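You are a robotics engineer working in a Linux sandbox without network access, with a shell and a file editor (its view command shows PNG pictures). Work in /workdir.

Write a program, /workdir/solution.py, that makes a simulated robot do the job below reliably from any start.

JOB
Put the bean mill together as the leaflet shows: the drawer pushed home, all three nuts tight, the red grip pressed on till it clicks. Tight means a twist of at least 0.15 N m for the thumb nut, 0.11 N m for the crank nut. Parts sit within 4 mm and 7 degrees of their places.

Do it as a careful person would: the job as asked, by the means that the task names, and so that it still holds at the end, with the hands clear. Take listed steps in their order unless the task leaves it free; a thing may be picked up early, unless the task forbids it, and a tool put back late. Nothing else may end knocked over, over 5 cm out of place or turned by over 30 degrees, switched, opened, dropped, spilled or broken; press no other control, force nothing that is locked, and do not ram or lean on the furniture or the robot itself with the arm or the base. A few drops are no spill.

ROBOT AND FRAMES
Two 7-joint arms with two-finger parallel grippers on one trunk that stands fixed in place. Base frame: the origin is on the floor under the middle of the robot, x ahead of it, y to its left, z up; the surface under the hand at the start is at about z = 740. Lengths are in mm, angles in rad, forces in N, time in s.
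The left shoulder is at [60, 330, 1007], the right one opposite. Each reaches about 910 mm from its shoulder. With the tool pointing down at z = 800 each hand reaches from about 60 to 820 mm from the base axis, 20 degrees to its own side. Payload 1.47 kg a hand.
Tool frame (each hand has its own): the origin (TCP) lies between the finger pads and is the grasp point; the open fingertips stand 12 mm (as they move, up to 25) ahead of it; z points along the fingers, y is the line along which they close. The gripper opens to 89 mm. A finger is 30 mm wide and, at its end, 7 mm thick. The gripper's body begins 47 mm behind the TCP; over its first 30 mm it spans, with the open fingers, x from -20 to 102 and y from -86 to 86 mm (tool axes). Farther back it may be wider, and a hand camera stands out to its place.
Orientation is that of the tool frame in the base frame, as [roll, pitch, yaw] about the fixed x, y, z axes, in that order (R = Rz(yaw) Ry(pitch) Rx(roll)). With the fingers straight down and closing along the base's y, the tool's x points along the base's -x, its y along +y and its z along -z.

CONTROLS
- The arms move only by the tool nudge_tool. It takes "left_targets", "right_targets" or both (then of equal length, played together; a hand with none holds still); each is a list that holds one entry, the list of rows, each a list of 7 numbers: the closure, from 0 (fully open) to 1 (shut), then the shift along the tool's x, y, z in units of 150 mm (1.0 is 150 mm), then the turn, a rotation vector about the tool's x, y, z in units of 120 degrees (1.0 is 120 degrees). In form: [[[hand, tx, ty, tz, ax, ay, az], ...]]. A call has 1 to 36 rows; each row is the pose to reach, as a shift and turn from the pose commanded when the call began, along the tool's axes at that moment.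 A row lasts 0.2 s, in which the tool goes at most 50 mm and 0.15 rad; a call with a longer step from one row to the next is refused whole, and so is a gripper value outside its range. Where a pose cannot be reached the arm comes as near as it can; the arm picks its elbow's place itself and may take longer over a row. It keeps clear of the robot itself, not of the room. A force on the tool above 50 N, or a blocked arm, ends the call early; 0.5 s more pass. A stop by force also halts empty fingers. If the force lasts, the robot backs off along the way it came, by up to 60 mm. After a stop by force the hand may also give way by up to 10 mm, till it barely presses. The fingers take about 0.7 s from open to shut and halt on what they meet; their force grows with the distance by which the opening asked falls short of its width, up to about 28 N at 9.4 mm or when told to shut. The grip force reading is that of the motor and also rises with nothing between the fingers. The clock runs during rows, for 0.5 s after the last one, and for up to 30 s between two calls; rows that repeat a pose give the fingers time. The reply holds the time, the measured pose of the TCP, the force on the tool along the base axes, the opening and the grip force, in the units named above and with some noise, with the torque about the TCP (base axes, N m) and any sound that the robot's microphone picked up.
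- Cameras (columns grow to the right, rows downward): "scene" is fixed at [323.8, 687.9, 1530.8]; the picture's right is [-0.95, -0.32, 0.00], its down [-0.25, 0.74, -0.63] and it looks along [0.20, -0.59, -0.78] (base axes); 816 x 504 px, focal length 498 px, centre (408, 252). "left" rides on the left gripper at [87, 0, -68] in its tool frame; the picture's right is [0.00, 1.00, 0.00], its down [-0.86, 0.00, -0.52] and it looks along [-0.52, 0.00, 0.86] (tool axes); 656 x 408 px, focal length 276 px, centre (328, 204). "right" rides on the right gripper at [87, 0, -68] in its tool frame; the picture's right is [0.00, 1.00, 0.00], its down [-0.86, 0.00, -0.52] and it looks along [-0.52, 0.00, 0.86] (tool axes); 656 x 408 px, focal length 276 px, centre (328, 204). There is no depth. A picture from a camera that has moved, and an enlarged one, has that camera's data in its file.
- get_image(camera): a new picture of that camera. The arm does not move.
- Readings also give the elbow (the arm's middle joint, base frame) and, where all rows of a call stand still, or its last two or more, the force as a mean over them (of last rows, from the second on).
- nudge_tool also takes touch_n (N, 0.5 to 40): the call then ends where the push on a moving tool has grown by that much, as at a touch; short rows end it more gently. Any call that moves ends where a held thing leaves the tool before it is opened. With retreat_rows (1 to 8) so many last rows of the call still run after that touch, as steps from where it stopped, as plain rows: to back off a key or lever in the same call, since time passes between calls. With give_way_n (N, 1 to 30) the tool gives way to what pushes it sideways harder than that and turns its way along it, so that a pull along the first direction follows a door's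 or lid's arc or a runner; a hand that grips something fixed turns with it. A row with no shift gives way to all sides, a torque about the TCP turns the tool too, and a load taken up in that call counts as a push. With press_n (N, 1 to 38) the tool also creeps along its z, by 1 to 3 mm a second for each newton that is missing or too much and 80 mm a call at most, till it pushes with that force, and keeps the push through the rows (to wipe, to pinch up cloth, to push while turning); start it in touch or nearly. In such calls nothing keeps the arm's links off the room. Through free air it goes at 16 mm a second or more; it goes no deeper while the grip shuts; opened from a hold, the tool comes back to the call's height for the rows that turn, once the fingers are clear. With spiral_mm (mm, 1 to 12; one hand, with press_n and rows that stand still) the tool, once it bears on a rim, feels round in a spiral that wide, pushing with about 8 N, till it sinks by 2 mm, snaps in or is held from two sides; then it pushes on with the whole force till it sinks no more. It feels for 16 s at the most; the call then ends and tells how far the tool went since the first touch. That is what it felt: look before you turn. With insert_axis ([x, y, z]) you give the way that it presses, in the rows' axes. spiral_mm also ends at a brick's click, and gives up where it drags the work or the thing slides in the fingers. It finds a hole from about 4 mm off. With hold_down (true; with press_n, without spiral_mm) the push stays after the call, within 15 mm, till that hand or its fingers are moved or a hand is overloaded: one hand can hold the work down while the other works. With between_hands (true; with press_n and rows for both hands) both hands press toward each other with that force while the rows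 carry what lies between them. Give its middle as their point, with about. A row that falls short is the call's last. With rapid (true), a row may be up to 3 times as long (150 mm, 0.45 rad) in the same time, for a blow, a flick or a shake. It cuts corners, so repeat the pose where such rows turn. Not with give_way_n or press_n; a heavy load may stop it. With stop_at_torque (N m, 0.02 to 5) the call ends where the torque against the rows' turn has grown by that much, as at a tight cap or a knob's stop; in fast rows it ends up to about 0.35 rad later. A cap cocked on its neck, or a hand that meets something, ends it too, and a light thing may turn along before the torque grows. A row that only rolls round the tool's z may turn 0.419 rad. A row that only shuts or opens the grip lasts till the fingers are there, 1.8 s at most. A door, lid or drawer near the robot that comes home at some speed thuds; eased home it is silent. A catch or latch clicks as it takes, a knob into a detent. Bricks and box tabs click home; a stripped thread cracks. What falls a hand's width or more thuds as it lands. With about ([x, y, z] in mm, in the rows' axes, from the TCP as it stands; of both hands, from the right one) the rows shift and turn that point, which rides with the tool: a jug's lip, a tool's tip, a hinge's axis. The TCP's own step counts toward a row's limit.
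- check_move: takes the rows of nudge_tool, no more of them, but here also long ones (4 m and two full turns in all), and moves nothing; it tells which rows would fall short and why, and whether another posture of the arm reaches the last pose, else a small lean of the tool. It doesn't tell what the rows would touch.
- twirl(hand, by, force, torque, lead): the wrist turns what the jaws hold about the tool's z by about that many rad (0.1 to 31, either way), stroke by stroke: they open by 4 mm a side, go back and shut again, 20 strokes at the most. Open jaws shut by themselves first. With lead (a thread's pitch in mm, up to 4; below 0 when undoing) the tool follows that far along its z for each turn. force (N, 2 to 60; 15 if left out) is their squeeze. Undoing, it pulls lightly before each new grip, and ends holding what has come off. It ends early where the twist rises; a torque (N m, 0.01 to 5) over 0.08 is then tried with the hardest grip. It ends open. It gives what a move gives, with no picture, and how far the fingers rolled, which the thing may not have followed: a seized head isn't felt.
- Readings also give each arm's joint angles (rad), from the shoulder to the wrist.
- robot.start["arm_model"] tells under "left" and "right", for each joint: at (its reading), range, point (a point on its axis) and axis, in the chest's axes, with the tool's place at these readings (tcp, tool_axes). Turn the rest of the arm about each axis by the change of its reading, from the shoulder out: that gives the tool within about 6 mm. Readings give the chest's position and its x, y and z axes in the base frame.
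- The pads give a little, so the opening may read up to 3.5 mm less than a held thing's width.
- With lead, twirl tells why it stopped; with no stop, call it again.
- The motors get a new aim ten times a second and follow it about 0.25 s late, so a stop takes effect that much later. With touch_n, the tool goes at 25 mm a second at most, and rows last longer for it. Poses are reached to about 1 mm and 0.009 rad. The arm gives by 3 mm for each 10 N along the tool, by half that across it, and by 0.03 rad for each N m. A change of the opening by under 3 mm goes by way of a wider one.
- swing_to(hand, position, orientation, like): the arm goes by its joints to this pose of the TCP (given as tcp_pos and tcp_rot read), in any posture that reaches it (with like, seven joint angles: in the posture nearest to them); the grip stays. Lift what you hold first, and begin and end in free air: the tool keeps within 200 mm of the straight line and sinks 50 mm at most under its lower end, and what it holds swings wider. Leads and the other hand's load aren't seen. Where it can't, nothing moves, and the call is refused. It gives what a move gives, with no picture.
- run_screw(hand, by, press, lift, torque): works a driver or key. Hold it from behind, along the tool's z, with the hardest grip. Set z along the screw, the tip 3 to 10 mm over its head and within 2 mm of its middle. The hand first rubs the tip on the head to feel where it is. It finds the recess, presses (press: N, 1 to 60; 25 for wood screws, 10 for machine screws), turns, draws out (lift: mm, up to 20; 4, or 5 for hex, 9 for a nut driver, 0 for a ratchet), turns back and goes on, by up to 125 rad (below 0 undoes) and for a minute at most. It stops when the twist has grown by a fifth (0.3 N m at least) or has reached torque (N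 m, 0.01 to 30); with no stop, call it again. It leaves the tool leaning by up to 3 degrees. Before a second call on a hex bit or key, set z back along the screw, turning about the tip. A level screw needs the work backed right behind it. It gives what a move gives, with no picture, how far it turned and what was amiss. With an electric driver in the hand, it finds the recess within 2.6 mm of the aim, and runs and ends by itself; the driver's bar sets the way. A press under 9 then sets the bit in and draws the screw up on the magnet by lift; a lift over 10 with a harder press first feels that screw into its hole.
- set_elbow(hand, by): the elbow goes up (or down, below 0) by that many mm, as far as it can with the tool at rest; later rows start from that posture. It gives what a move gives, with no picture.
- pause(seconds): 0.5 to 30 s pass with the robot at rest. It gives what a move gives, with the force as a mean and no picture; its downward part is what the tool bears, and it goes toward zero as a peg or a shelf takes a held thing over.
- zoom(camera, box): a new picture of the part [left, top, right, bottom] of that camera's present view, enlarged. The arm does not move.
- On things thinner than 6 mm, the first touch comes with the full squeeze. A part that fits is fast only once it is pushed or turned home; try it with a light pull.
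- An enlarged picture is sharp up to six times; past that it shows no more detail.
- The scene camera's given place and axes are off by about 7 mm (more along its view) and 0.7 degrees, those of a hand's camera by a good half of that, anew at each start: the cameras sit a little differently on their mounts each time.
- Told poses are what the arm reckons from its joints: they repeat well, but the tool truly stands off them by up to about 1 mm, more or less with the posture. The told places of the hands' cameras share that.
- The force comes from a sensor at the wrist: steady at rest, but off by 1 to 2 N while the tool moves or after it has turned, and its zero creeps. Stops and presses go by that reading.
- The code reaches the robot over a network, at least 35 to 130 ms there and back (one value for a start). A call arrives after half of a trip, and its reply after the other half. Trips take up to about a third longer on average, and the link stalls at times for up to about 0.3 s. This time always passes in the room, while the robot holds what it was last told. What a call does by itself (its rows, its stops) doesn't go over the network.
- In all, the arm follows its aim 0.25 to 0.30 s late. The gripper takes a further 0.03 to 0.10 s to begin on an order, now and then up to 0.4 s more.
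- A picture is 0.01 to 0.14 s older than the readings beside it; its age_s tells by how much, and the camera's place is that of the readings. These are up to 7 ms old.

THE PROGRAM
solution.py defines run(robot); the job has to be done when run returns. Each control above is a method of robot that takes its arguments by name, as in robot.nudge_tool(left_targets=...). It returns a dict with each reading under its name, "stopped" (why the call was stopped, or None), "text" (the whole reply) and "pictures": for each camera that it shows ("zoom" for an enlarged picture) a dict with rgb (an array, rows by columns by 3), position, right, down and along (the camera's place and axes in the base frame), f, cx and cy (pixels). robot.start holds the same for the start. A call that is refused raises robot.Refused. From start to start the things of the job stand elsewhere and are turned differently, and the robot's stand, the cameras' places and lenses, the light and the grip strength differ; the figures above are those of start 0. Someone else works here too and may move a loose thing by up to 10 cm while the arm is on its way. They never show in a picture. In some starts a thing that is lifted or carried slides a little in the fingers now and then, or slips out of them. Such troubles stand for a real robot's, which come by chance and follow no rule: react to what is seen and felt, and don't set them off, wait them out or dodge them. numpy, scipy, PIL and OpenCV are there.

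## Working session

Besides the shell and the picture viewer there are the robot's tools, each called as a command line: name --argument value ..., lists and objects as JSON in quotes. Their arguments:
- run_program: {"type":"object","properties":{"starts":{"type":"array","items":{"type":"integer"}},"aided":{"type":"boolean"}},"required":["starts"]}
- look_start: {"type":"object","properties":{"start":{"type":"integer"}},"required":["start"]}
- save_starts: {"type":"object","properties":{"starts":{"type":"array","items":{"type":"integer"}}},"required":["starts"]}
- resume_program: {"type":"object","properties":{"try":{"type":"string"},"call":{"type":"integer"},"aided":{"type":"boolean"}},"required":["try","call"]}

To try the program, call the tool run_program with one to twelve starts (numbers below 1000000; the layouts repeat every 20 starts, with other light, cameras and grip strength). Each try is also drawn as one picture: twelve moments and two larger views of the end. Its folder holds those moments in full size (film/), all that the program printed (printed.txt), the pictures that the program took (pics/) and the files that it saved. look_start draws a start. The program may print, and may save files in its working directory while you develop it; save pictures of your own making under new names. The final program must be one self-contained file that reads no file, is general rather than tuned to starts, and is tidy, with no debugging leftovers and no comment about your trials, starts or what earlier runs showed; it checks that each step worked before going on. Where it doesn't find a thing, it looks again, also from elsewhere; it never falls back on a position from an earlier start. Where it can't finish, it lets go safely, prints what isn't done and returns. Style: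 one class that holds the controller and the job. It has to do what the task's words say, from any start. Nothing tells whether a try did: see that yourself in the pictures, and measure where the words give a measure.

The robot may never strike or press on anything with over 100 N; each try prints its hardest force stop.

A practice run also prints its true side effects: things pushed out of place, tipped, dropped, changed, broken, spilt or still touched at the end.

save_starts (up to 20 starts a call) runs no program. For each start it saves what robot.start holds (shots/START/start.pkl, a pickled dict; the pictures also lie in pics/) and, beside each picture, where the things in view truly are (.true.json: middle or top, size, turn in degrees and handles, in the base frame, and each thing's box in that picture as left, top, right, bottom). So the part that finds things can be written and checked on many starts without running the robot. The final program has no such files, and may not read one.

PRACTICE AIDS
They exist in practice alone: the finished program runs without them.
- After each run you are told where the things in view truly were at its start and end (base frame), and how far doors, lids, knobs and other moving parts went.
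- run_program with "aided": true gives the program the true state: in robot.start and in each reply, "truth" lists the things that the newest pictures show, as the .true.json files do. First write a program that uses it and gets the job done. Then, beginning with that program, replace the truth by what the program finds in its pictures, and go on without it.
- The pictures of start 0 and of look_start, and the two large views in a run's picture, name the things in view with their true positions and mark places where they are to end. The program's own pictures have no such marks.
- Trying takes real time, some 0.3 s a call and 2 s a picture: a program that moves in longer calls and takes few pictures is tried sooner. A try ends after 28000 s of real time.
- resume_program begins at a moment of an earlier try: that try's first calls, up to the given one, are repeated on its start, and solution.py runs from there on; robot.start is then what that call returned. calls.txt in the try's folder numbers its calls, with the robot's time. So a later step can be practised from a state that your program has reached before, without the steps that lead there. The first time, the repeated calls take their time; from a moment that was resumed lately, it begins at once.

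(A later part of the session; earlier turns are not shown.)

```bash
cd /workdir && cat src/e_ctl.py src/f_find.py
```

```text
# ------------------------------------------------------------------------------- the controller

class BeanMill:
    """Controls the robot through the job.

    A step that goes wrong raises RuntimeError; the step is then begun again from a fresh look.
    """

    def __init__(self, robot):
        start = robot.start
        chest = at(*start["chest position"])
        chest[:3, :3] = np.transpose(start["chest axes"])
        self.robot = robot
        self.state = dict(start)
        self.arms = {hand: make_arm(start["arm_model"][hand], chest) for hand in HANDS}
        self.lenses = {hand: make_view(start["pictures"][hand]) for hand in HANDS}
        self.told_mount = {hand: inverse(self.tool(hand)) @ self.lenses[hand].camera for hand in HANDS}
        self.correction = {hand: np.eye(4) for hand in HANDS}
        self.asked = {hand: FULLY_OPEN for hand in HANDS}
        self.held = {hand: None for hand in HANDS}
        self.things = []
        self.table = 740.0
        self.ground = None
        self.fence = np.zeros((1, 3))
        self.sounds = ""

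    # ---------------------------------------------------------------------- readings and moves

    def call(self, control, **arguments):
        try:
            reply = getattr(self.robot, control)(**arguments)
        except self.robot.Refused as refusal:
            raise RuntimeError(f"{control} was refused: {refusal}") from None
        self.state.update(reply)
        self.sounds += reply["text"]
        for hand, load in self.held.items():
            if load:
                load.pose = self.tool(hand) @ load.grasp
                if self.width(hand) < 0.45 * load.hold.width - 0.8:
                    self.held[hand] = None
                    raise RuntimeError(f"the {load.name} slipped out of the fingers")
        return reply

    def tool(self, hand):
        pose = at(*self.state[f"{hand}_tcp_pos"])
        pose[:3, :3] = Rotation.from_euler("xyz", self.state[f"{hand}_tcp_rot"]).as_matrix()
        return pose

    def width(self, hand):
        return self.state[f"{hand}_gripper_width"]

    def force(self, hand):
        return np.array(self.state[f"{hand}_wrist_force"])

    def slack(self, hand, poses):
        return postures(self.arms[hand], poses)[1]

    def play(self, hand, poses, **options):
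        """One call that takes the tool through poses, a row for each."""
        now = inverse(self.tool(hand))
        closure = float(np.clip(1 - self.asked[hand] / FULLY_OPEN, 0, 1))
        rows = []
        for pose in poses:
            shift, spin = difference(np.eye(4), now @ pose)
            rows.append([closure, *(shift / 150).tolist(), *(spin / np.radians(120)).tolist()])
        return self.call("nudge_tool", **{f"{hand}_targets": [rows]}, **options)

    def follow(self, hand, corners, step=40.0, **options):
        """Moves through poses in straight pieces, in as few calls as fit; ends at the first stop."""
        rows, last = [], self.tool(hand)
        for corner in corners:
            shift, spin = difference(last, corner)
            count = int(max(length(shift) / step, length(spin) / 0.13)) + 1
            rows += [nudged(last, shift * k / count, spin * k / count) for k in range(1, count + 1)]
            last = corner
        while True:
            turned = np.array([length(difference(self.tool(hand), row)[1]) for row in rows[:36]])
            count = np.argmax(np.r_[turned, PI] > 2.4)
            reply = self.play(hand, rows[:count], **options)
            rows = rows[count:]
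            if not rows or reply["stopped"] or "out of reach" in reply["text"]:
                return reply

    def shift(self, hand, vector, step=40.0, **options):
        return self.follow(hand, [nudged(self.tool(hand), vector)], step, **options)

    def open_to(self, hand, opening, rows=1):
        self.asked[hand] = opening
        return self.play(hand, [self.tool(hand)] * rows)

    def settle(self, hand, goal, spot=(0, 0, 0)):
        """Corrects the tool's pose until a spot that rides on it is where the goal puts it."""
        for enough in (0.3, 0.4, 0.55, 0.7):
            now = self.tool(hand)
            miss = carry(goal, spot) - carry(now, spot)
            if length(miss * (1, 1, 0.3)) < enough:
                return
            self.play(hand, [nudged(now, miss * 0.8)] * 2)

    def cloud(self, without=()):
        """Points on all that the hands must keep clear of."""
        return np.vstack([self.fence] + [points_of(thing) for thing in self.standing(without)])

    def standing(self, without=()):
        return [thing for thing in self.things if all(thing is not other for other in (*without, *self.held.values()))]

    def crossing(self, hand, start, goal):
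        """The way between two tool poses, round the shoulder and within the wrist's range."""
        shoulder = self.arms[hand].points[0, :2]
        nearest = min(280, length(start[:2, 3] - shoulder), length(goal[:2, 3] - shoulder))
        shift = goal[:3, 3] - start[:3, 3]
        tipping = unit(np.cross(start[:3, 2], goal[:3, 2])) * lean_of(inverse(start) @ goal)
        short, ways = yaw_of(inverse(nudged(start, 0, tipping)) @ goal), []
        for roll in (short, short - np.copysign(2 * PI, short)):
            count = int(max(length(shift) / 28, np.hypot(roll, length(tipping)) / 0.105)) + 1
            way = [nudged(start, shift * s, tipping * s) @ at(yaw=roll * s) for s in np.linspace(0, 1, count + 1)]
            for pose in way:
                out = pose[:2, 3] - shoulder
                pose[:2, 3] = shoulder + out * max(1, nearest / length(out))
            ways.append((np.abs(np.diff(postures(self.arms[hand], way)[0][:, 6])).max() > 3, len(way), way))
        return min(ways, key=lambda entry: entry[:2])[2]

    def cleared(self, hand, poses, margins=16.0):
        """Some tool poses, each raised till the hand and its load clear everything by its margin."""
        load, cloud, result = self.held[hand], self.cloud(), []
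        tree, opening = cKDTree(cloud), max(self.width(hand), self.asked[hand])

        def gap(pose):
            points = carry(pose @ load.grasp, load.shape.cloud) if load else carry(pose, [(0, 0, 20)])
            return min(hand_gap(pose, opening, cloud, 1), tree.query(points, distance_upper_bound=30)[0].min())

        for pose, margin in zip(poses, np.broadcast_to(margins, len(poses))):
            while gap(pose) < margin and pose[2, 3] < self.table + 420:
                pose = raised(pose, 6)
            result.append(pose)
        return result

    def travel(self, hand, goal):
        """Goes to a pose in an arch over all that stands in the way."""
        way = self.crossing(hand, self.tool(hand), goal)
        numbers = np.arange(len(way))
        from_ends = np.array([min(length(pose[:2, 3] - end[:2, 3]) for end in (way[0], goal)) for pose in way])
        way = [raised(pose, max(0, self.table + min(3 * far, 130) - pose[2, 3])) for pose, far in zip(way, from_ends)]
        way = self.cleared(hand, way, np.minimum(8 * np.minimum(numbers, numbers[::-1]), 20))
        heights = maximum_filter1d([pose[2, 3] for pose in way], 3)
        arch = np.minimum(np.maximum.accumulate(heights), np.maximum.accumulate(heights[::-1])[::-1])
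        way = [raised(pose, height - pose[2, 3]) for pose, height in zip(way, arch)]
        reply = self.follow(hand, [way[0], *way, way[-1], goal], 32 if self.held[hand] else 45)
        if reply["stopped"] or length(self.tool(hand)[:3, 3] - goal[:3, 3]) > 5:
            raise RuntimeError(f"the {hand} hand did not get where it was sent")

    # --------------------------------------------------------------------------------- looking

    def camera_at(self, hand, tool):
        """The whole view that a hand's camera has from a tool pose, without a picture."""
        lens = self.lenses[hand]
        return SimpleNamespace(camera=tool @ self.told_mount[hand] @ self.correction[hand], f=lens.f,
                               centre=lens.centre, size=lens.size)

    def look(self, hand, points=None, margin=10.0):
        """Takes a picture, enlarged to some points and a margin round them."""
        if points is None:
            picture = self.call("get_image", camera=hand)["pictures"][hand]
        else:
            whole = self.camera_at(hand, self.tool(hand))
            pixels = np.clip(project(whole, points), 0, whole.size)
            extent = np.ptp(pixels, axis=0) + 2 * margin * pixels_per_mm(whole, np.mean(points, axis=0))
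            half = whole.size / 2 * np.clip((extent / whole.size).max(), 1 / 6, 1)
            middle = np.clip((pixels.min(0) + pixels.max(0)) / 2, half, whole.size - half)
            picture = self.call("zoom", camera=hand, box=np.r_[middle - half, middle + half].tolist())
            picture = picture["pictures"]["zoom"]
        view = make_view(picture, self.correction[hand])
        view.hand, view.covers = hand, [body(finger_shape(self.width(hand)), self.tool(hand)), *self.standing()]
        view.covers += [body(load.shape, load.pose) for load in self.held.values() if load]
        return view

    def calibrate(self, hand):
        """Finds how a camera truly sits on its mount, from where it sees the open fingers."""
        tool, fingers = self.tool(hand), finger_shape(self.width(hand))
        views = [self.look(hand, half, 12) for half in np.array_split(carry(tool, fingers.points), 2)]
        for view in views:
            view.covers = []
        camera = views[0].camera
        depths = [nudged(tool, camera[:3, 2] * depth) for depth in range(-16, 17)]
        seen = search(fingers, depths, disc(14, 0.5) @ camera[:3, :3].T, views, 0.5)
        seen = fit(fingers, seen, views, (5, 5, 5, 0.01, 0.01, 0.01), 1.0)
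        if agreement(fingers, seen, views, 0.1) < 0.3:
            return False
        self.correction[hand] = self.correction[hand] @ inverse(camera) @ tool @ inverse(seen) @ camera
        return True

    def rest_pose(self, hand):
        shoulder = self.arms[hand].points[0]
        side = np.sign(shoulder[1])
        return at(shoulder[0] + 290, shoulder[1] + 110 * side, self.table + 340, PI) @ DOWN

    def unfold(self):
        """Moves both hands aside and up, into the elbow-up posture that all planning assumes."""
        for hand in HANDS:
            self.shift(hand, self.rest_pose(hand)[:3, 3] - self.tool(hand)[:3, 3])
        for hand in HANDS:
            self.swing(hand, self.rest_pose(hand))

    def swing(self, hand, goal):
        self.call("swing_to", hand=hand, position=goal[:3, 3].tolist(),
                  orientation=Rotation.from_matrix(goal[:3, :3]).as_euler("xyz").tolist(),
                  like=postures(self.arms[hand], [goal])[0][0].tolist())

    def make_room_for(self, hand):
        other = HANDS[hand == "left"]
        if length(self.tool(other)[:3, 3] - self.rest_pose(other)[:3, 3]) > 20:
            self.travel(other, self.rest_pose(other))

    # --------------------------------------------------------------------------------- finding

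    def visit(self, hand, x, y, tilt):
        """Takes a hand's camera high above a place."""
        pose = at(x, y, self.table + 345, PI) @ DOWN @ turn(y=tilt)
        self.make_room_for(hand)
        self.asked[hand] = 0 if self.held[hand] else FULLY_OPEN
        self.travel(hand, nudged(pose, (x - (pose @ self.told_mount[hand])[0, 3], 0, 0)))

    def survey(self, offset=0.0, around=None):
        """Pictures of the whole table, or of what lies around a place, from stations moved by an offset."""
        stations = [(hand, y + offset, *row) for number, (hand, y) in enumerate(LANES) for row in ROWS[::(-1) ** number]]
        if around is not None:
            stations = sorted(sorted(stations, key=lambda s: length(around - (np.mean(s[4]), s[1])))[:3])
        views = []
        for hand, y, x, tilt, stretch in stations:
            self.visit(hand, x, y, tilt)
            if around is None:
                views += [self.look(hand, [(a, y + side * b, self.table + 10) for a in stretch for b in (-50, 330)], 0)
                          for side in (-1, 1)]
            else:
                views.append(self.look(hand, [(*around, self.table + 10)], 160))
        return views

    def missing(self):
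        names = list(INVENTORY)
        for thing in self.things:
            names.remove(thing.name)
        return names

    def add(self, name, pose):
        self.things.append(SimpleNamespace(name=name, shape=SHAPES[name], pose=pose, home=pose[:3, 3], fitted=False))
        return self.things[-1]

    def recognise(self, views):
        """Looks for all that is missing in some views, the most striking things first."""
        for thing in self.things:
            blank(thing.shape, thing.pose, views)
        for name in self.missing():
            form = SHAPES[name]
            if name == "spindle":
                holes = [raised(thing.pose, 4) for thing in self.things if thing.name == "block"]
                score, pose = (1, holes[0]) if holes else (0, None)
            else:
                blur = 0.8 + form.radius / 45
                spots = np.mgrid[150:1000:1.7 * blur, -500:600:1.7 * blur].reshape(2, -1).T
                spots = spots[cKDTree(self.cloud()[:, :2]).query(spots, distance_upper_bound=9)[0] > 8]
                score, pose = sightings(form, views, np.c_[spots, np.full(len(spots), self.table)], blur)[0]
            if score > (0.25 if form.radius < 20 else 0.33):
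                blank(form, self.add(name, pose).pose, views)

    def take_stock(self):
        """Calibrates the cameras, finds the things, and notes how far the table is known to be there and free."""
        for hand, y in LANES[::-2]:
            for x, tilt in ((560, 0.55), (420, 0.1), (480, 0.35)):
                self.visit(hand, x, y, tilt)
                if self.calibrate(hand):
                    break
            else:
                raise RuntimeError(f"the {hand} camera could not be calibrated")
        for offset in (0, -60, 60):
            if self.missing():
                self.recognise(self.survey(offset))
        self.thing("stand")
        points = np.vstack([points_of(thing) for thing in self.things])
        self.ground = ConvexHull(points[points[:, 2] < self.table + 3, :2]).equations
        far, left = points[:, :2].max(0)
        walls = (box(far + 20, far + 20, -700, 700, 0, 400), box(200, far, left + 60, left + 260, 55, 55))
        self.fence = np.vstack([surface(wall, 14) for wall in walls]) + (0, 0, self.table)

    def thing(self, name, fitted=None):
        """A thing by its name, if asked a fitted or a loose one. One that is lost is looked for."""
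        for offset in (30, -60, None):
            for thing in self.things:
                if thing.name == name and fitted in (None, thing.fitted):
                    return thing
            if offset is not None:
                self.recognise(self.survey(offset))
        raise RuntimeError(f"no {name} is to be found")

    def look_around(self, place):
        """Checks the loose things around a place and finds those again that have moved."""
        views = self.survey(around=place)
        for thing in self.standing():
            loose = not thing.fitted and thing.name != "leaflet"
            if loose and length(thing.pose[:2, 3] - place) < 140:
                groups = [[view for view in views if view.hand == hand] for hand in HANDS]
                if not any(self.refit(thing, group, (3, 3, 0, 0, 0, 0.05), 6, least=0.3) for group in groups):
                    self.things = [other for other in self.things if other is not thing]
        for view in views:
            view.covers = view.covers[:1]
        self.recognise(views)

    def refit(self, thing, views, freedom, radius=0.0, guesses=None, least=0.22):
        """Measures a thing anew and tells whether it is there.

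        It is taken to be close to its old pose, unless it is seen clearly better at one of some guesses,
        each shifted by up to a radius.
        """
        form = thing.shape
        freedom = np.multiply(freedom, (1, 1, 1, 1, 1, form.symmetry > 0))
        poses = [fit(form, thing.pose, views, freedom, 1.0)]
        if radius or guesses:
            guess = search(form, guesses or [thing.pose], disc(radius, 0.6), views, 0.5)
            poses.append(fit(form, guess, views, freedom, 0.8))
        scores = [agreement(form, pose, views) - 0.015 * number for number, pose in enumerate(poses)]
        if max(scores) < least:
            return False
        move = poses[np.argmax(scores)] @ inverse(thing.pose)
        for other in self.things:
            if other is thing or thing.name == "stand" and other.fitted:
                other.pose = move @ other.pose
        return True
```

```bash
cd /workdir && cat src/g_handle.py
```

```text
    # -------------------------------------------------------------------------------- planning

    def effort(self, hand, poses, opening, cloud, rise):
        """How awkward it is to come down on each of an array of tool poses; infinite where it can't be done."""
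        flat = poses.reshape(-1, 4, 4)
        _, first, back = np.unique(flat.round(2) + 0, axis=0, return_index=True, return_inverse=True)
        distinct = flat[first]
        joints, slack = postures(self.arms[hand], np.concatenate([distinct, raised(distinct, rise)]))
        slack, (bend, roll) = slack.reshape(2, -1).min(0), np.abs(joints[:len(distinct), 5:].T)
        across = -np.sign(self.arms[hand].points[0, 1]) * distinct[:, 1, 3]
        cost = 3 * np.maximum(0.3 - np.minimum(slack, bend), 0) + 0.15 * roll + np.maximum(across, 0) / 300
        for number, pose in enumerate(distinct):
            possible = slack[number] > 0 and across[number] < 260 and hand_bottom(pose, opening) > self.table + 1
            gap = hand_gap(pose, opening, cloud) if possible else 0
            cost[number] += 12 / gap if gap > 3 else np.inf
        return cost[back.ravel()].reshape(poses.shape[:-2])

    def easiest(self, hands, poses, opening, cloud):
        """The cost, the hand and the pose for the least awkward of some tool poses."""
        costs = np.array([self.effort(hand, np.array(poses), opening, cloud, 60) for hand in hands])
        hand, number = np.unravel_index(costs.argmin(), costs.shape)
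        return costs.min(), hands[hand], poses[number]

    def holder(self, part):
        return next((hand for hand in HANDS if self.held[hand] is part), None)

    def plan(self, part, goals, rise, spare_holds=()):
        """The easiest way to take a part to one of some poses, or None: its cost, hand, hold, grasp and goal."""
        threaded = part.name in ("cone burr", "auger") and goals[0][2, 3] > self.table + 20
        cloud = self.cloud([part, self.thing("spindle")] if threaded else [part])
        holder, best = self.holder(part), None
        if holder:
            choices = [(0, holder, part.hold, inverse(part.grasp)[None])]
        else:
            choices = [(max(4 * tilt, -6 * tilt) + 3 * number, hand, way, grasps(way, tilt))
                       for number, way in enumerate([HOLDS[part.name], *spare_holds])
                       for tilt in (0, 0.25, -0.25, 0.4, 0.55, -0.55) for hand in HANDS]
        for extra, hand, way, options in choices:
            if best and best.cost < extra + 0.6:
                continue
            taking = 0 if holder else self.effort(hand, part.pose @ options, way.opening, cloud, 70)
            if np.isfinite(taking).any():
                cost = extra + taking + self.effort(hand, np.array(goals)[:, None] @ options, way.width + 9, cloud, rise)
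                goal, grasp = np.unravel_index(cost.argmin(), cost.shape)
                if cost.min() < (best.cost if best else np.inf):
                    best = SimpleNamespace(cost=cost.min(), hand=hand, hold=way, grasp=options[grasp], goal=goals[goal])
        return best

    def room_for(self, thing, pose, others):
        """How far a thing at a pose is from a tree of level points; 0 if it might be off the table."""
        points = carry(pose, thing.shape.cloud[::len(thing.shape.cloud) // 80 + 1])[:, :2]
        on_table = (points @ self.ground[:, :2].T + self.ground[:, 2]).max() < 0
        return min(others.query(points, distance_upper_bound=40)[0].min(), 40) if on_table else 0

    def free_places(self, part, near, taboo):
        """Poses in which a part can stand clear of all else and of some taboo points, the nearest to a place first."""
        others = cKDTree(np.vstack([self.cloud([part]), taboo])[:, :2])
        turns = np.arange(-2, 2) * PI / 4 if part.shape.symmetry > 2 else (0,)
        poses = [at(x, y, self.table, yaw_of(part.pose) + angle) for x, y, _ in disc(400, 20) + (*near, 0) for angle in turns]
        places = [(self.room_for(part, pose, others), pose) for pose in poses]
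        places.sort(key=lambda entry: length(entry[1][:2, 3] - near) - 5 * entry[0])
        return [pose for room, pose in places if room > 12]

    # -------------------------------------------------------------------------------- handling

    def take_hold(self, part, plan):
        hand, way, grasp, planned = plan.hand, plan.hold, plan.grasp, part.pose @ plan.grasp
        clear = points_of(part)[:, 2].max() - hand_bottom(planned, way.opening) + 6
        self.make_room_for(hand)
        self.asked[hand] = way.opening
        self.travel(hand, raised(planned, clear + 25))
        view = self.look(hand, points_of(part))
        turns = np.linspace(-0.08, 0.08, 7) if part.shape.symmetry > 2 and part.shape.radius > 45 else yaws(part.shape, 1.5)
        guesses = [part.pose @ at(yaw=wrapped(angle, part.shape.symmetry or PI)) for angle in turns]
        if not self.refit(part, [view], (3, 3, 0, 0, 0, 0.1), 7, guesses):
            raise RuntimeError(f"the {part.name} is not where it was")
        goal = part.pose @ grasp
        if length(difference(planned, goal)[1]) > 0.3:
            raise RuntimeError(f"the {part.name} is turned otherwise than it seemed")
        self.follow(hand, [raised(goal, clear)])
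        if self.follow(hand, [raised(goal, 0.5)], 5, touch_n=6)["stopped"] and self.tool(hand)[2, 3] > goal[2, 3] + 2.5:
            raise RuntimeError(f"the fingers met something on the way to the {part.name}")
        self.open_to(hand, 0, 2)
        if abs(self.width(hand) + 1 - way.width) > min(3.5, way.width / 2):
            raise RuntimeError(f"the fingers did not close on the {part.name}")
        part.grasp = inverse(self.tool(hand)) @ part.pose
        part.grasp[1, 3] = inverse(grasp)[1, 3]
        part.hold, self.held[hand] = way, part

    def pick_up(self, part, plan):
        if not self.holder(part):
            self.take_hold(part, plan)
            view = self.look(plan.hand, points_of(part), 12)
            if not self.refit(part, [view], (1, 1, 0, 0, 0, 0.05), 3, least=0.18):
                raise RuntimeError(f"the {part.name} is not seen in the fingers")
            part.grasp = inverse(self.tool(plan.hand)) @ part.pose
            part.seeming = inverse(part.pose) @ in_fingers(part.shape, part.pose, view, self.tool(plan.hand), 0)[1]
            self.shift(plan.hand, (0, 0, 30), 8)

    def look_at_load(self, hand):
        """Checks how the held part sits in the fingers; tells whether it has slid.

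        One picture tells a part's distance poorly, so it is compared with how it seemed when it was gripped.
        """
        part, tool = self.held[hand], self.tool(hand)
        view, before = self.look(hand, points_of(part), 12), part.pose @ part.seeming
        score, pose = in_fingers(part.shape, before, view, tool, 0.45)
        if score < 0.18:
            raise RuntimeError(f"the {part.name} is not seen in the fingers")
        same = fit(part.shape, before, [view], (0.3, 0.3, 0, 0, 0, 0), 0.6, view.camera[:3, :3])
        slid = agreement(part.shape, same, [view], 0.3) < score - 0.05 or length(difference(before, same)[0]) > 1
        part.pose = (pose if slid else same) @ inverse(part.seeming)
        part.grasp = inverse(tool) @ part.pose
        return slid

    def let_go(self, hand, rise):
        part, self.held[hand] = self.held[hand], None
        self.open_to(hand, part.hold.width + 9, 2)
        self.shift(hand, (0, 0, rise), 15)

    def carry_to(self, hand, poses, step=40.0, **options):
        """Moves the held part through poses; tells whether it met something."""
        grasp = inverse(self.held[hand].grasp)
        return bool(self.follow(hand, [pose @ grasp for pose in poses], step, **options)["stopped"])

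    def hover(self, hand, pose):
        """Brings the held part exactly to a pose."""
        grasp = self.held[hand].grasp
        self.carry_to(hand, [pose], 12)
        self.settle(hand, pose @ inverse(grasp), grasp[:3, 3])

    def set_aside(self, part, near, taboo=np.empty((0, 3))):
        """Stands a part on a free place of the table; tells whether there is a way to."""
        places, spare_holds = self.free_places(part, near, taboo), SPARE_HOLDS.get(part.name, ())
        plans = (self.plan(part, goals, 60, spare_holds) for goals in (places[:4], places[4:40:4], places[40:400:30]) if goals)
        plan = next(filter(None, plans), None)
        if plan is None:
            return False
        self.pick_up(part, plan)
        self.travel(plan.hand, raised(plan.goal, 25) @ inverse(part.grasp))
        self.look_at_load(plan.hand)
        if self.carry_to(plan.hand, [raised(plan.goal, 8)], 4, touch_n=5):
            raise RuntimeError(f"the place for the {part.name} is not free")
        self.carry_to(plan.hand, [raised(plan.goal, -6)], 1.5, touch_n=4)
        self.let_go(plan.hand, part.shape.height + 20)
        part.pose = plan.goal
        return True

    def slide(self, thing, goals):
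        """Slides the stand or the block over the table to one of some poses; tells whether there is a way to."""
        plan, before = self.plan(thing, goals, 60), thing.pose
        if plan is None:
            return False
        self.take_hold(thing, plan)
        self.shift(plan.hand, (plan.goal[:3, 3] - thing.pose[:3, 3]) * (1, 1, 0), 3)
        self.let_go(plan.hand, thing.shape.height - plan.hold.spot[2] + 20)
        for rider in self.standing([thing]):
            if length(rider.pose[:2, 3] - before[:2, 3]) < 10:
                rider.pose = thing.pose @ inverse(before) @ rider.pose
        return True

    def thin_out(self, part):
        """Moves the nearest thing that hems a part in."""
        own = cKDTree(points_of(part)[:, :2])
        for thing in sorted(self.standing([part]), key=lambda other: own.query(points_of(other)[:, :2])[0].min())[:4]:
            if thing.name == "block":
                others = cKDTree(self.cloud([thing, self.thing("spindle")])[:, :2])
                goals = [at(*thing.home + shift, yaw_of(thing.pose)) for shift in disc(LEEWAY, 6)]
                goals = [goal for goal in goals if self.room_for(thing, goal, others) > 6]
                if goals and self.slide(thing, sorted(goals, key=lambda goal: -self.room_for(thing, goal, own))[:3]):
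                    return
            elif thing.name in SEATS and thing.name != "spindle" and not thing.fitted:
                if self.set_aside(thing, thing.pose[:2, 3], disc(60, 10) + part.pose[:3, 3]):
                    return

    def fetch(self, name, goals, rise):
        """Takes up a loose part so that it can go to one of some poses on the stand; gives the hand and that pose."""
        part, stand = self.thing(name, False), self.thing("stand").pose
        for _ in range(4):
            plan = self.plan(part, [stand @ goal for goal in goals], rise)
            if plan:
                self.pick_up(part, plan)
                return plan.hand, inverse(stand) @ plan.goal
            if name == "spindle" or not self.set_aside(part, BETWEEN_HANDS):
                self.thin_out(part)
        raise RuntimeError(f"no hand can take the {name} to its place")
```

```bash
cd /workdir && cat src/h_job.py src/z_run.py; cat build.sh resume.sh; cat dev/devtail.py
```

```text
    # ------------------------------------------------------------------------------ the drawer

    def measure_stand(self, hand):
        """Measures the stand with the hand that is to work on it, since each arm errs in its own way."""
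        stand = self.thing("stand")
        view = self.look(hand, points_of(stand))
        guesses = [stand.pose @ at(yaw=angle) for angle in np.linspace(-0.045, 0.045, 7)]
        if not self.refit(stand, [view], (3, 3, 0, 0, 0, 0.02), 8, guesses):
            raise RuntimeError("the stand is not where it was")
        return view

    def clear_drawer_way(self):
        """Sets aside the parts in front of the slot, and slides the stand off what must stay where it is."""
        stand, drawer = self.thing("stand"), self.thing("drawer")
        way = np.vstack([carry(at(0, y, 15), drawer.shape.cloud) for y in (-97, -60)])
        way = carry(stand.pose, np.vstack([way, surface(box(-48, 48, -138, -60, 30, 75), 5)]))
        fixed = cKDTree(self.cloud([thing for thing in self.things if thing.name not in ("leaflet", "block", "spindle")]))
        own = points_of(stand)[::5]
        shifts = [np.zeros(3), *sorted(disc(LEEWAY, 4) + stand.home - stand.pose[:3, 3], key=length)]
        shift = max(shifts, key=lambda s: min(7, fixed.query(np.vstack([way, own]) + s, distance_upper_bound=8)[0].min()))
        taboo = np.vstack([way + shift, own + shift]) if shift.any() else way
        for part in self.standing([stand] if shift.any() else [stand, drawer]):
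            if part.name in SEATS and part.name != "spindle" and cKDTree(taboo).query(points_of(part))[0].min() < 7:
                self.set_aside(part, part.pose[:2, 3], taboo)
        if length(shift) > 5 and not self.slide(stand, [nudged(stand.pose, shift)]):
            raise RuntimeError("no hand can slide the stand")

    def drawer_at(self, out, height=0.0):
        return self.thing("stand").pose @ SEATS["drawer"].pose @ at(0, -out, height)

    def put_in_drawer(self):
        hand, _ = self.fetch("drawer", [SEATS["drawer"].pose @ at(y=-90)], 80)
        drawer = self.held[hand]
        self.travel(hand, self.drawer_at(90, 60) @ inverse(drawer.grasp))
        self.measure_stand(hand)
        self.look_at_load(hand)
        if self.carry_to(hand, [self.drawer_at(90, 55), self.drawer_at(90, 9)], 5, touch_n=5):
            raise RuntimeError("something lies in front of the slot")
        for height in (1.5, 1.5, 0, 3):
            self.look_at_load(hand)
            self.hover(hand, self.drawer_at(89, height))
            self.carry_to(hand, [self.drawer_at(42, height)], 3, touch_n=4)
            if length(drawer.pose[:2, 3] - self.drawer_at(42)[:2, 3]) < 12:
                break
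            self.carry_to(hand, [self.drawer_at(89, height)], 5)
        else:
            raise RuntimeError("the drawer does not go into its slot")
        self.shift(hand, (0, 0, -4), 1, touch_n=3)
        self.let_go(hand, 45)
        drawer.fitted = True

    def push_drawer_home(self):
        """Pushes the knob with the edges of the fingers."""
        drawer = self.thing("drawer")
        ways = [at(0, -78, 11, yaw) @ DOWN @ turn(y=tilt) @ at(z=-fingertip(6))
                for yaw in (-PI / 2, PI / 2) for tilt in (0,)]
        cost, hand, pose = self.easiest(HANDS, [drawer.pose @ way for way in ways], 6, self.cloud([drawer]))
        if cost == np.inf:
            raise RuntimeError("no hand can reach the drawer's knob")
        way, out = inverse(drawer.pose) @ pose, length(drawer.pose[:2, 3] - self.drawer_at(0)[:2, 3])
        self.make_room_for(hand)
        self.asked[hand] = 6
        self.travel(hand, self.drawer_at(out + 9, 45) @ way)
        if self.follow(hand, [self.drawer_at(out + 9) @ way], 5, touch_n=6)["stopped"]:
            raise RuntimeError("the fingers met something in front of the drawer")
        self.follow(hand, [self.drawer_at(8) @ way], 4, touch_n=5)
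        self.follow(hand, [self.drawer_at(-6) @ way], 1, touch_n=4)
        self.follow(hand, [self.drawer_at(12) @ way, self.drawer_at(12, 150) @ way, self.drawer_at(40, 170) @ way])
        self.open_to(hand, FULLY_OPEN)
        drawer.pose = self.drawer_at(0)
        views = [self.measure_stand(hand), self.look(hand, carry(drawer.pose, [(0, -50, 20)]), 40)]
        self.refit(drawer, views, (1, 1, 0, 0, 0, 0.005), 1, [self.drawer_at(out) for out in range(45)])
        if length(drawer.pose[:2, 3] - self.drawer_at(0)[:2, 3]) > 3:
            raise RuntimeError("the drawer is not home")

    # -------------------------------------------------------------------------------- stacking

    def on_course(self, name, goal, height):
        """The pose of a part on its way down to a pose on the stand, at a height above that."""
        pose = raised(self.thing("stand").pose @ goal, height)
        if name == "grip":
            pose[:2, 3] = carry(self.thing("crank").pose, (CRANK_ARM, 0, 20))[:2]
        elif height >= SEATS[name].on_spindle:
            spindle = self.thing("spindle")
            pose[:2, 3] = carry(spindle.pose, (0, 0, min(pose[2, 3] - spindle.pose[2, 3], spindle.shape.height)))[:2]
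            if SHAPES[name].symmetry == spindle.shape.symmetry:
                pose = pose @ at(yaw=wrapped(yaw_of(spindle.pose) - yaw_of(pose), spindle.shape.symmetry))
        return pose

    def measure_spindle(self, views):
        spindle = self.thing("spindle")
        braced = any(thing.name == "bridge" and thing.fitted for thing in self.things)
        leans = [turn(*tip / spindle.shape.height) for tip in disc(1.3 if braced else 9, 1.3)]
        if not self.refit(spindle, views, (0.5, 0.5, 0.5, 0.02, 0.02, 0.05), 1,
                          [upright(spindle.pose) @ lean for lean in leans], 0.15):
            raise RuntimeError("the spindle is not seen")
        self.refit(spindle, views, (0.3, 0.3, 0.3, 0.005, 0.005, 0.1), 0.6,
                   [spindle.pose @ at(yaw=angle) for angle in np.linspace(-PI / 4, PI / 4, 19)])

    def aim(self, hand, goal):
        """Carries the held part over its place, and measures that place from two sides and then the part."""
        part, stand = self.held[hand], self.thing("stand")
        entry = SEATS[part.name].entry

        def mouth():
            return carry(self.on_course(part.name, goal, entry), surface(box(-22, 22, -22, 22, -30, 0), 50))

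        def open_view(pose):
            eye = self.camera_at(hand, pose).camera[:3, 3]
            target = carry(self.on_course(part.name, goal, entry), disc(10, 3))
            return in_sight(target, eye, [body(part.shape, pose @ part.grasp)]).mean() + 2 * (self.slack(hand, [pose])[0] > 0)

        top = self.on_course(part.name, goal, entry + 22) @ inverse(part.grasp)
        back, side = unit(top[:3, 0] * (-1, -1, 0)), top[:3, 1]
        offsets = ((70, 0), (60, 40), (60, -40), (0, 60), (0, -60), (-50, 0))
        self.travel(hand, max(self.cleared(hand, [nudged(top, a * back + b * side) for a, b in offsets]), key=open_view))
        self.measure_stand(hand)
        views = [self.look(hand, mouth(), 4)]
        self.travel(hand, self.on_course(part.name, goal, entry + 22) @ inverse(part.grasp))
        views.append(self.look(hand, mouth(), 4))
        if part.name == "grip":
            self.measure_crank(views)
        elif entry > SEATS[part.name].on_spindle:
            self.measure_spindle(views)
        else:
            self.refit(stand, views, (1, 1, 0.5, 0, 0, 0.003))
        self.look_at_load(hand)

    def lower(self, hand, goal):
        """Lowers the held part by touch. Where it catches, it is lifted a little and tried a little off."""
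        part = self.held[hand]
        way = SEATS[part.name]
        start, end, drift = way.entry + 3.5, way.drop or -4, np.zeros(3)

        def height():
            return part.pose[2, 3] - self.on_course(part.name, goal, 0)[2, 3]

        feelers = [feeler for feeler in FEELERS if way.lever or not feeler[2]]
        for _ in range(len(feelers)):
            ahead, aside, twist = feelers[0]
            tool = self.tool(hand)
            shift = drift + unit(tool[:3, 0] * (1, 1, 0)) * ahead + tool[:3, 1] * aside
            spin = (0, 0, twist and twist / way.lever)
            levels = [start]
            while levels[-1] > end:
                wary = min(abs(levels[-1] - level) for level in (way.entry, way.on_spindle, 0)) < 5
                levels.append(max(end, levels[-1] - (1.2 if wary else 3)))
            course = [nudged(self.on_course(part.name, goal, level), shift, spin) for level in levels]
            self.hover(hand, course[0])
            free = self.force(hand)
            self.carry_to(hand, course[1:], 4, touch_n=4)
            if height() < way.drop + 3:
                return
            push = (self.force(hand) - free) * (1, 1, 0)
            self.shift(hand, (0, 0, 5), 3)
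            if self.look_at_load(hand):
                drift = np.zeros(3)
            elif length(push) > 1.8:
                drift = drift + 0.9 * unit(push)
            else:
                feelers.pop(0)
            start = max(height(), way.drop + 3)
        raise RuntimeError(f"the {part.name} does not go down to its place")

    def check_seated(self, hand, part, pose, tolerance=3.5):
        """Sees that a part sits no higher than it should."""
        part.pose = pose
        view = self.look(hand, points_of(part), 12)
        seen = self.refit(part, [view], (0.4, 0.4, 2, 0, 0, 0.03), 0.6, [raised(pose, z) for z in range(-2, 30)], 0.15)
        return seen and part.pose[2, 3] - pose[2, 3] < tolerance

    def stack(self, name, side=0.0):
        """Puts a part on the mill from above."""
        way, symmetry = SEATS[name], SHAPES[name].symmetry or PI / 12
        pose = at(yaw=side) @ way.pose
        if way.on_spindle < 0:
            pose = pose @ at(yaw=yaw_of(self.thing("spindle").pose) - yaw_of(self.thing("stand").pose))
        goals = [pose @ at(0, 0, way.drop, angle) for angle in np.arange(0, 2 * PI - 0.01, symmetry)]
        hand, goal = self.fetch(name, goals, way.entry - way.drop + 35)
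        part, goal = self.held[hand], raised(goal, -way.drop)
        self.aim(hand, goal)
        self.lower(hand, goal)
        if name == "grip":
            self.press_grip(hand)
        seated = self.on_course(name, goal, 0)
        self.let_go(hand, way.entry - way.drop + 25)
        part.fitted = self.check_seated(hand, part, seated)
        if not part.fitted:
            raise RuntimeError(f"the {name} does not sit in its place")
        if name == "bridge":
            spindle = self.thing("spindle")
            spindle.pose = upright(spindle.pose)

    # -------------------------------------------------------------------------------- the nuts

    def nut_at(self, pose):
        return min((thing for thing in self.things if thing.fitted and thing.name.endswith("nut")),
                   key=lambda nut: length(nut.pose[:3, 3] - pose[:3, 3]))

    def twirl_grasp(self, nut, hands):
        return self.easiest(hands, upright(nut.pose) @ grasps(HOLDS[nut.name], 0), HOLDS[nut.name].opening, self.cloud([nut]))

    def screw(self, name, side, angle, torque, hands=HANDS):
        """Turns a nut by an angle, or till it takes a torque; gives the hand, and whether the nut is down and tight."""
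        stand, start = self.thing("stand"), at(yaw=side) @ SEATS[name].pose
        nut = self.nut_at(stand.pose @ start)
        cost, hand, pose = self.twirl_grasp(nut, hands)
        if cost == np.inf:
            raise RuntimeError(f"no hand can turn the {name}")
        grasp = inverse(upright(nut.pose)) @ pose
        if len(hands) > 1:
            self.make_room_for(hand)
        self.asked[hand] = HOLDS[name].opening
        self.travel(hand, raised(pose, 45))
        self.measure_stand(hand)
        self.refit(nut, [self.look(hand, points_of(nut))], (2, 2, 0, 0, 0, 0), 3)
        goal = upright(nut.pose) @ grasp
        if self.follow(hand, [raised(goal, 20), goal], 5, touch_n=6)["stopped"]:
            raise RuntimeError(f"the fingers met something on the way to the {name}")
        self.settle(hand, goal, (0, 0, 20))
        tight, turned = False, 0.0
        while angle - turned > 0.5 and not tight:
            reply = self.call("twirl", hand=hand, by=min(angle - turned, 30), lead=1, torque=torque)
            self.asked[hand] = self.width(hand)
            turned += max(reply["fingers rolled"], 0.5)
            tight = "torque" in (reply["stopped"] or "")
        sunk = np.clip((stand.pose @ start)[2, 3] - nut.pose[2, 3] + turned / (2 * PI), 0, THREAD)
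        self.shift(hand, (0, 0, 45), 15)
        self.unwind(hand)
        self.measure_stand(hand)
        self.check_seated(hand, nut, raised(stand.pose @ start, -sunk))
        if nut.pose[2, 3] > (stand.pose @ start)[2, 3] - THREAD + 3.5:
            raise RuntimeError(f"the {name} has not gone down its thread")
        return hand, tight

    def unwind(self, hand):
        """Rolls the wrist back from the end of its range."""
        roll, arm = self.state[f"{hand}_joint angles"][6], self.arms[hand]
        back = (np.clip(roll, -1.5, 1.5) - roll) * np.sign(arm.axes[6] @ arm.tool[:3, 2])
        self.play(hand, [self.tool(hand) @ at(yaw=back * k / 6) for k in range(1, 7)])

    def run_down_thumb_nut(self, side):
        """Stops just short of the bridge, which would tip if one nut alone bore on it."""
        start = self.thing("stand").pose @ at(yaw=side) @ SEATS["thumb nut"].pose
        sunk = start[2, 3] - self.nut_at(start).pose[2, 3]
        self.screw("thumb nut", side, 2 * PI * (THREAD - 0.5 - (sunk if sunk > 2.5 else 0)), THUMB_NUT_TORQUE)

    def tighten_thumb_nut(self, side):
        if not self.screw("thumb nut", side, 60, THUMB_NUT_TORQUE)[1]:
            raise RuntimeError("the thumb nut does not come tight")

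    def measure_crank(self, views, step=None):
        crank = self.thing("crank")
        turns = np.arange(0, 2 * PI, step) if step else np.linspace(-0.06, 0.06, 7)
        if not self.refit(crank, views, (1, 1, 0.5, 0, 0, 0.03), 2, [crank.pose @ at(yaw=angle) for angle in turns], 0.15):
            raise RuntimeError("the crank is not seen")

    def tighten_crank_nut(self):
        """The crank turns with its nut, so the other hand's shut fingers stand in its way."""
        stand, crank = self.thing("stand"), self.thing("crank")
        nut = self.nut_at(stand.pose @ SEATS["crank nut"].pose)
        cloud = np.vstack([self.cloud(), carry(stand.pose @ at(z=188), SWEEP)])
        stops = [stand.pose @ at(yaw=side) @ at(70, 0, 178, yaw) @ DOWN @ turn(y=tilt) @ at(z=-20)
                 for side in np.arange(12) * PI / 6 for lean in (0.9, 1.2) for slant in (-0.6, 0, 0.6)
                 for yaw, tilt in ((slant, lean), (slant + PI, -lean))]
        options = []
        for hand, helper in (HANDS, HANDS[::-1]):
            away = unit(self.arms[helper].points[0] - self.arms[hand].points[0])
            cost, _, stop = self.easiest([helper], [stop for stop in stops if stop[:3, 2] @ away < -0.45], 4, cloud)
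            options.append((cost + self.twirl_grasp(nut, [hand])[0], hand, helper, stop))
        cost, hand, helper, stop = min(options, key=lambda option: option[0])
        if cost == np.inf:
            raise RuntimeError("the crank can't be held while its nut is turned")
        self.make_room_for(helper)
        self.asked[helper] = 4
        self.travel(helper, stop)
        _, tight = self.screw("crank nut", 0, 70, CRANK_NUT_TORQUE, [hand])
        self.make_room_for(helper)
        self.follow(helper, [self.tool(helper) @ at(z=-30), raised(self.tool(helper) @ at(z=-30), 70)], 15)
        if not tight:
            raise RuntimeError("the crank nut does not come tight")
        self.make_room_for(hand)
        self.asked[hand] = FULLY_OPEN
        self.travel(hand, raised(self.twirl_grasp(nut, [hand])[2], 60))
        crank.pose = upright(crank.pose)
        self.measure_crank([self.look(hand, carry(crank.pose, arc(90, 10)))], 0.015)

    # -------------------------------------------------------------------------------- the grip

    def press_grip(self, hand):
        """Turns the crank by its grip till it lies along the bridge, and presses the grip on."""
        stand, crank, grip = self.thing("stand"), self.thing("crank"), self.held[hand]
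        swing = wrapped(yaw_of(stand.pose) - yaw_of(crank.pose))
        pins = [carry(crank.pose @ at(yaw=angle), (CRANK_ARM, 0, 0)) for angle in np.linspace(0, swing, 2 + int(abs(swing) * 14))]
        self.carry_to(hand, [nudged(grip.pose, pin - pins[0] + (0, 0, 1)) for pin in pins])
        crank.pose = crank.pose @ at(yaw=swing)
        for force in (10, 16, 22, 28):
            self.play(hand, [self.tool(hand)] * 10, press_n=force)
            if "click" in self.sounds:
                break
        self.play(hand, [self.tool(hand)] * 10, press_n=1)
        fast = self.shift(hand, (0, 0, 5), 0.5, touch_n=3)["stopped"]
        self.shift(hand, (0, 0, -8), 1, touch_n=5)
        if not fast and "click" not in self.sounds:
            raise RuntimeError("the grip does not click on")

    def put_on_grip(self):
        self.sounds = ""
        self.stack("grip", yaw_of(self.thing("crank").pose) - yaw_of(self.thing("stand").pose))

    # --------------------------------------------------------------------------------- the job

    def steps(self):
        stacked = ("bush", "ring burr", "spindle", "cone burr", "auger", "hopper", "bridge")
        return [
            ("unfold the arms", self.unfold),
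            ("find the parts", self.take_stock),
            ("clear the drawer's way", self.clear_drawer_way),
            ("put in the drawer", self.put_in_drawer),
            ("push the drawer home", self.push_drawer_home),
            *((f"put on the {name}", self.stack, name) for name in stacked),
            ("put on the first thumb nut", self.stack, "thumb nut", PI),
            ("put on the second thumb nut", self.stack, "thumb nut", 0),
            ("run the first thumb nut down", self.run_down_thumb_nut, PI),
            ("tighten the second thumb nut", self.tighten_thumb_nut, 0),
            ("tighten the first thumb nut", self.tighten_thumb_nut, PI),
            ("put on the crank", self.stack, "crank"),
            ("put on the crank nut", self.stack, "crank nut"),
            ("tighten the crank nut", self.tighten_crank_nut),
            ("press on the grip", self.put_on_grip),
        ]

    def free_hands(self):
        for hand in sorted(HANDS, key=lambda side: -self.tool(side)[2, 3]):
            if not self.held[hand] and self.asked[hand] == 0:
                self.open_to(hand, min(self.width(hand) + 10, FULLY_OPEN), 2)
            if self.tool(hand)[2, 3] < self.table + 300:
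                self.follow(hand, self.cleared(hand, [raised(self.tool(hand), 10)], 8), 10)

    def recover(self):
        """Gets the hands free after a mishap, and sees what has changed where it happened."""
        hand = max(HANDS, key=lambda side: length(self.tool(side)[:3, 3] - self.rest_pose(side)[:3, 3]))
        place = self.tool(hand)[:2, 3]
        self.free_hands()
        if not self.held[hand]:
            self.look_around(place)

    def persist(self, action, *arguments):
        """Tries a step several times; tells whether it worked."""
        for attempt in range(5):
            try:
                if attempt:
                    self.recover()
                action(*arguments)
                return True
            except RuntimeError as trouble:
                self.report(f"Trouble: {trouble}.")
        return False

    def report(self, text):
        print(text)

    def withdraw(self):
        self.free_hands()
        for hand in HANDS:
            load = self.held[hand]
            if load:
                self.set_aside(load, load.pose[:2, 3])
        for hand in HANDS:
            self.make_room_for(hand)

    def assemble(self):
        steps = self.steps()
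        while steps and self.persist(*steps[0][1:]):
            steps.pop(0)
        self.persist(self.withdraw)
        self.report("Not done: " + "; ".join(step[0] for step in steps) if steps else "The bean mill is assembled.")


def run(robot):
    BeanMill(robot).assemble()
#!/bin/bash
# build.sh [dev file]: without argument the final program
cd /workdir
if [ -z "$1" ]; then cat src/[a-z]_*.py > solution.py; else cat src/[a-y]_*.py dev/devtail.py "$@" > solution.py; fi
python3 -m py_compile solution.py && wc -l solution.py; date
#!/bin/bash
# resume.sh run call devfile...
cd /workdir
python3 - "$1" "$2" > /tmp/resume.py <<'E'
import sys,zlib,base64
print('RESUME=',repr(base64.b64encode(zlib.compress(open(f'runs/{sys.argv[1]}/state{sys.argv[2]}.pkl','rb').read())).decode()));print('RESUME_N=',sys.argv[2])
E
shift 2; ./build.sh /tmp/resume.py "$@"

# ---------------- development only
import pickle,time,zlib,base64,traceback
np.set_printoptions(suppress=True,linewidth=200,precision=2)
def show(p): return f"{p[:3,3].round(1)} yaw {np.degrees(yaw_of(p)):.1f} lean {np.degrees(lean_of(p)):.1f}"
NAMES={'mill stand':('stand',(0,10)),'meal drawer':('drawer',(0,9.5)),'bearing bush':('bush',(0,0)),'mill spindle':('spindle',(0,0)),'cone burr':('cone burr',(0,0)),'ring burr':('ring burr',(0,0)),'feed auger':('auger',(0,0)),'bean hopper':('hopper',(0,0)),'bearing bridge':('bridge',(0,0)),'mill crank':('crank',(-37,0)),'thumb nut':('thumb nut',(0,0)),'crank nut':('crank nut',(0,0)),'crank grip':('grip',(0,0)),'spindle block':('block',(-24,0))}
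def true_pose(t):
    n,o=NAMES[t['name']];return n,at(*t['centre'][:2],t['foot_top_z'][0],np.radians(t['yaw']))@at(*o)
LEAF=SHAPES['leaflet']
def things_from_truth(truth):
    T=[SimpleNamespace(name=a,shape=SHAPES[a],pose=p,fitted=False) for a,p in [true_pose(t) for t in truth if t['name'] in NAMES]]
    return T+[SimpleNamespace(name='leaflet',shape=LEAF,pose=at(*t['centre'][:2],740,np.radians(t['yaw'])),fitted=False) for t in truth if t['name']=='mill leaflet']
LOG=[];D=SimpleNamespace(n=0,pics=0,views=[],fits=[])
def log(*a):
    s=' '.join(str(x) for x in a)
    with open('log.txt','a') as f: f.write(s+'\n')
def rel(a,b):
    d,r=difference(a,b);return f"{d.round(1)} {np.degrees(r).round(1)}"
class Dev(BeanMill):
    k=0
    def call(self,control,**a):
        try: return super().call(control,**a)
        except RuntimeError as e:
            if 'refused' in str(e): log('  REFUSED',str(e)[:300])
            raise
        finally: self.note(control,a,self.state)
    def note(self,control,a,r):
        D.n+=1
        extra=[l for l in r['text'].split('\n') if not l.startswith(('left','right','chest','time_s','stopped','picture','truth')) and l.strip()]
        if control in('zoom','get_image'):
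            D.pics+=1
            if any('sound' in l or 'hear' in l for l in extra): log('  PIC',extra)
            return
        h=a.get('hand') or ('left' if 'left_targets' in a else 'right')
        opts=' '.join(f'{k}={v:.3g}' for k,v in a.items() if 'targets' not in k and k not in('hand','like','position','orientation','insert_axis'))
        f=sys._getframe(2)
        while f.f_code.co_name in('play','follow','shift','carry_to','call'): f=f.f_back
        log(f"  #{D.n} t{r.get('time_s',0):.0f} {f.f_code.co_name} {h[0]} {self.tool(h)[:3,3].round(1)} w{self.width(h)} F{self.force(h).round(1)}"+(f" T{np.round(self.state[h+'_wrist_torque'],2)}" if control=='twirl' else '')+(f" J{np.round(self.state[h+'_joint angles'],1)} e{self.state[h+'_elbow'][2]:.0f}" if f.f_code.co_name in('travel','unwind') else ''),opts,(r['stopped'] or '').replace('the force on the tool changed by as much as was asked','TOUCH').split('; the commanded')[0],' | '.join(extra)[:300])
    def look(self,hand,*a,**k):
        v=super().look(hand,*a,**k);v.number=D.pics;D.last=v
        D.views.append(dict(call=D.n,held=self.held[hand] and (self.held[hand].name,self.held[hand].grasp),t=self.state['time_s'],number=D.pics,hand=hand,tool=self.tool(hand),width=self.width(hand),correction=self.correction[hand],things=[(t.name,t.pose) for t in self.things],truth=self.state.get('truth'),step=self.k))
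        return v
    def refit(self,thing,views,*a,**k):
        before=thing.pose;ok=super().refit(thing,views,*a,**k);self.tell(thing,views,before,ok);return ok
    def look_at_load(self,hand):
        part=self.held[hand];before=part.pose;slid=super().look_at_load(hand);self.tell(part,[D.last],before,'SLID' if slid else 'same');return slid
    def tell(self,thing,views,before,ok):
        T=[t for t in self.state.get('truth') or [] if t['name'] in NAMES and NAMES[t['name']][0]==thing.name];err=''
        if T:
            t=min(T,key=lambda t:length(t['centre']-thing.pose[:3,3]));q=true_pose(t)[1]
            mid=carry(thing.pose,(*-np.array(NAMES[t['name']][1]),thing.shape.height/2))
            err=f" ERR {(mid-t['centre']).round(1)} yaw {np.degrees(wrapped(yaw_of(thing.pose)-yaw_of(q),thing.shape.symmetry or 1e-9)):.0f} truetilt {t['tilt']}"
        log(f" fit {thing.name} in {sys._getframe(2).f_code.co_name} pics {[v.number for v in views]} {'ok' if ok is True else ok or 'FAILED'} {agreement(thing.shape,thing.pose,views):.2f} moved {rel(before,thing.pose)} -> {show(thing.pose)}"+err)
        D.fits.append(dict(name=thing.name,pics=[v.number for v in views],pose=thing.pose,before=before,ok=ok,held=bool(self.holder(thing)),where=sys._getframe(2).f_code.co_name))
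    def add(self,name,pose): log(' found',name,show(pose));return super().add(name,pose)
    def take_hold(self,part,plan): log(f' plan {part.name} {plan.hand} cost {plan.cost:.1f} tilt {np.arcsin(plan.grasp[2,0]):.2f}');super().take_hold(part,plan)
    def report(self,text): log('!!',text);print(f"t{self.state['time_s']:.0f} k{self.k}",text[:90])
    def steps(self): return super().steps()[self.k:globals().get('STOP')]
    def persist(self,action,*a):
        if self.k>1: self.save()
        log('=== STEP',self.k,action.__name__,*a,f'real {time.time()-T0:.0f}');ok=super().persist(action,*a);self.k+=1;return ok
    def save(self):
        d={k:v for k,v in self.__dict__.items() if k!='robot'}
        d['state']={k:v for k,v in self.state.items() if k!='pictures'};d['sounds']=''
        for v in self.lenses.values(): v.channels=v.free=None;v.fields={}
        for t in self.things: t.shape=None
        pickle.dump(d,open(f'state{D.n}.pkl','wb'))
        for t in self.things: t.shape=SHAPES[t.name]
        log('SAVED',D.n)
    @classmethod
    def begin(cls,robot):
        if 'RESUME' in globals():
            m=cls.__new__(cls);m.__dict__=pickle.loads(zlib.decompress(base64.b64decode(RESUME)));m.robot=robot;m.state.update(robot.start);D.n=RESUME_N
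            for t in m.things: t.shape=SHAPES[t.name]
            return m
        return cls(robot)
import sys;T0=time.time()
def main(m): m.assemble()
def run(robot):
    m=Dev.begin(robot)
    try: main(m)
    except Exception:
        log(traceback.format_exc());print(traceback.format_exc()[-600:])
    pickle.dump((D.views,D.fits,robot.start.get('truth')),open('log.pkl','wb'))
```

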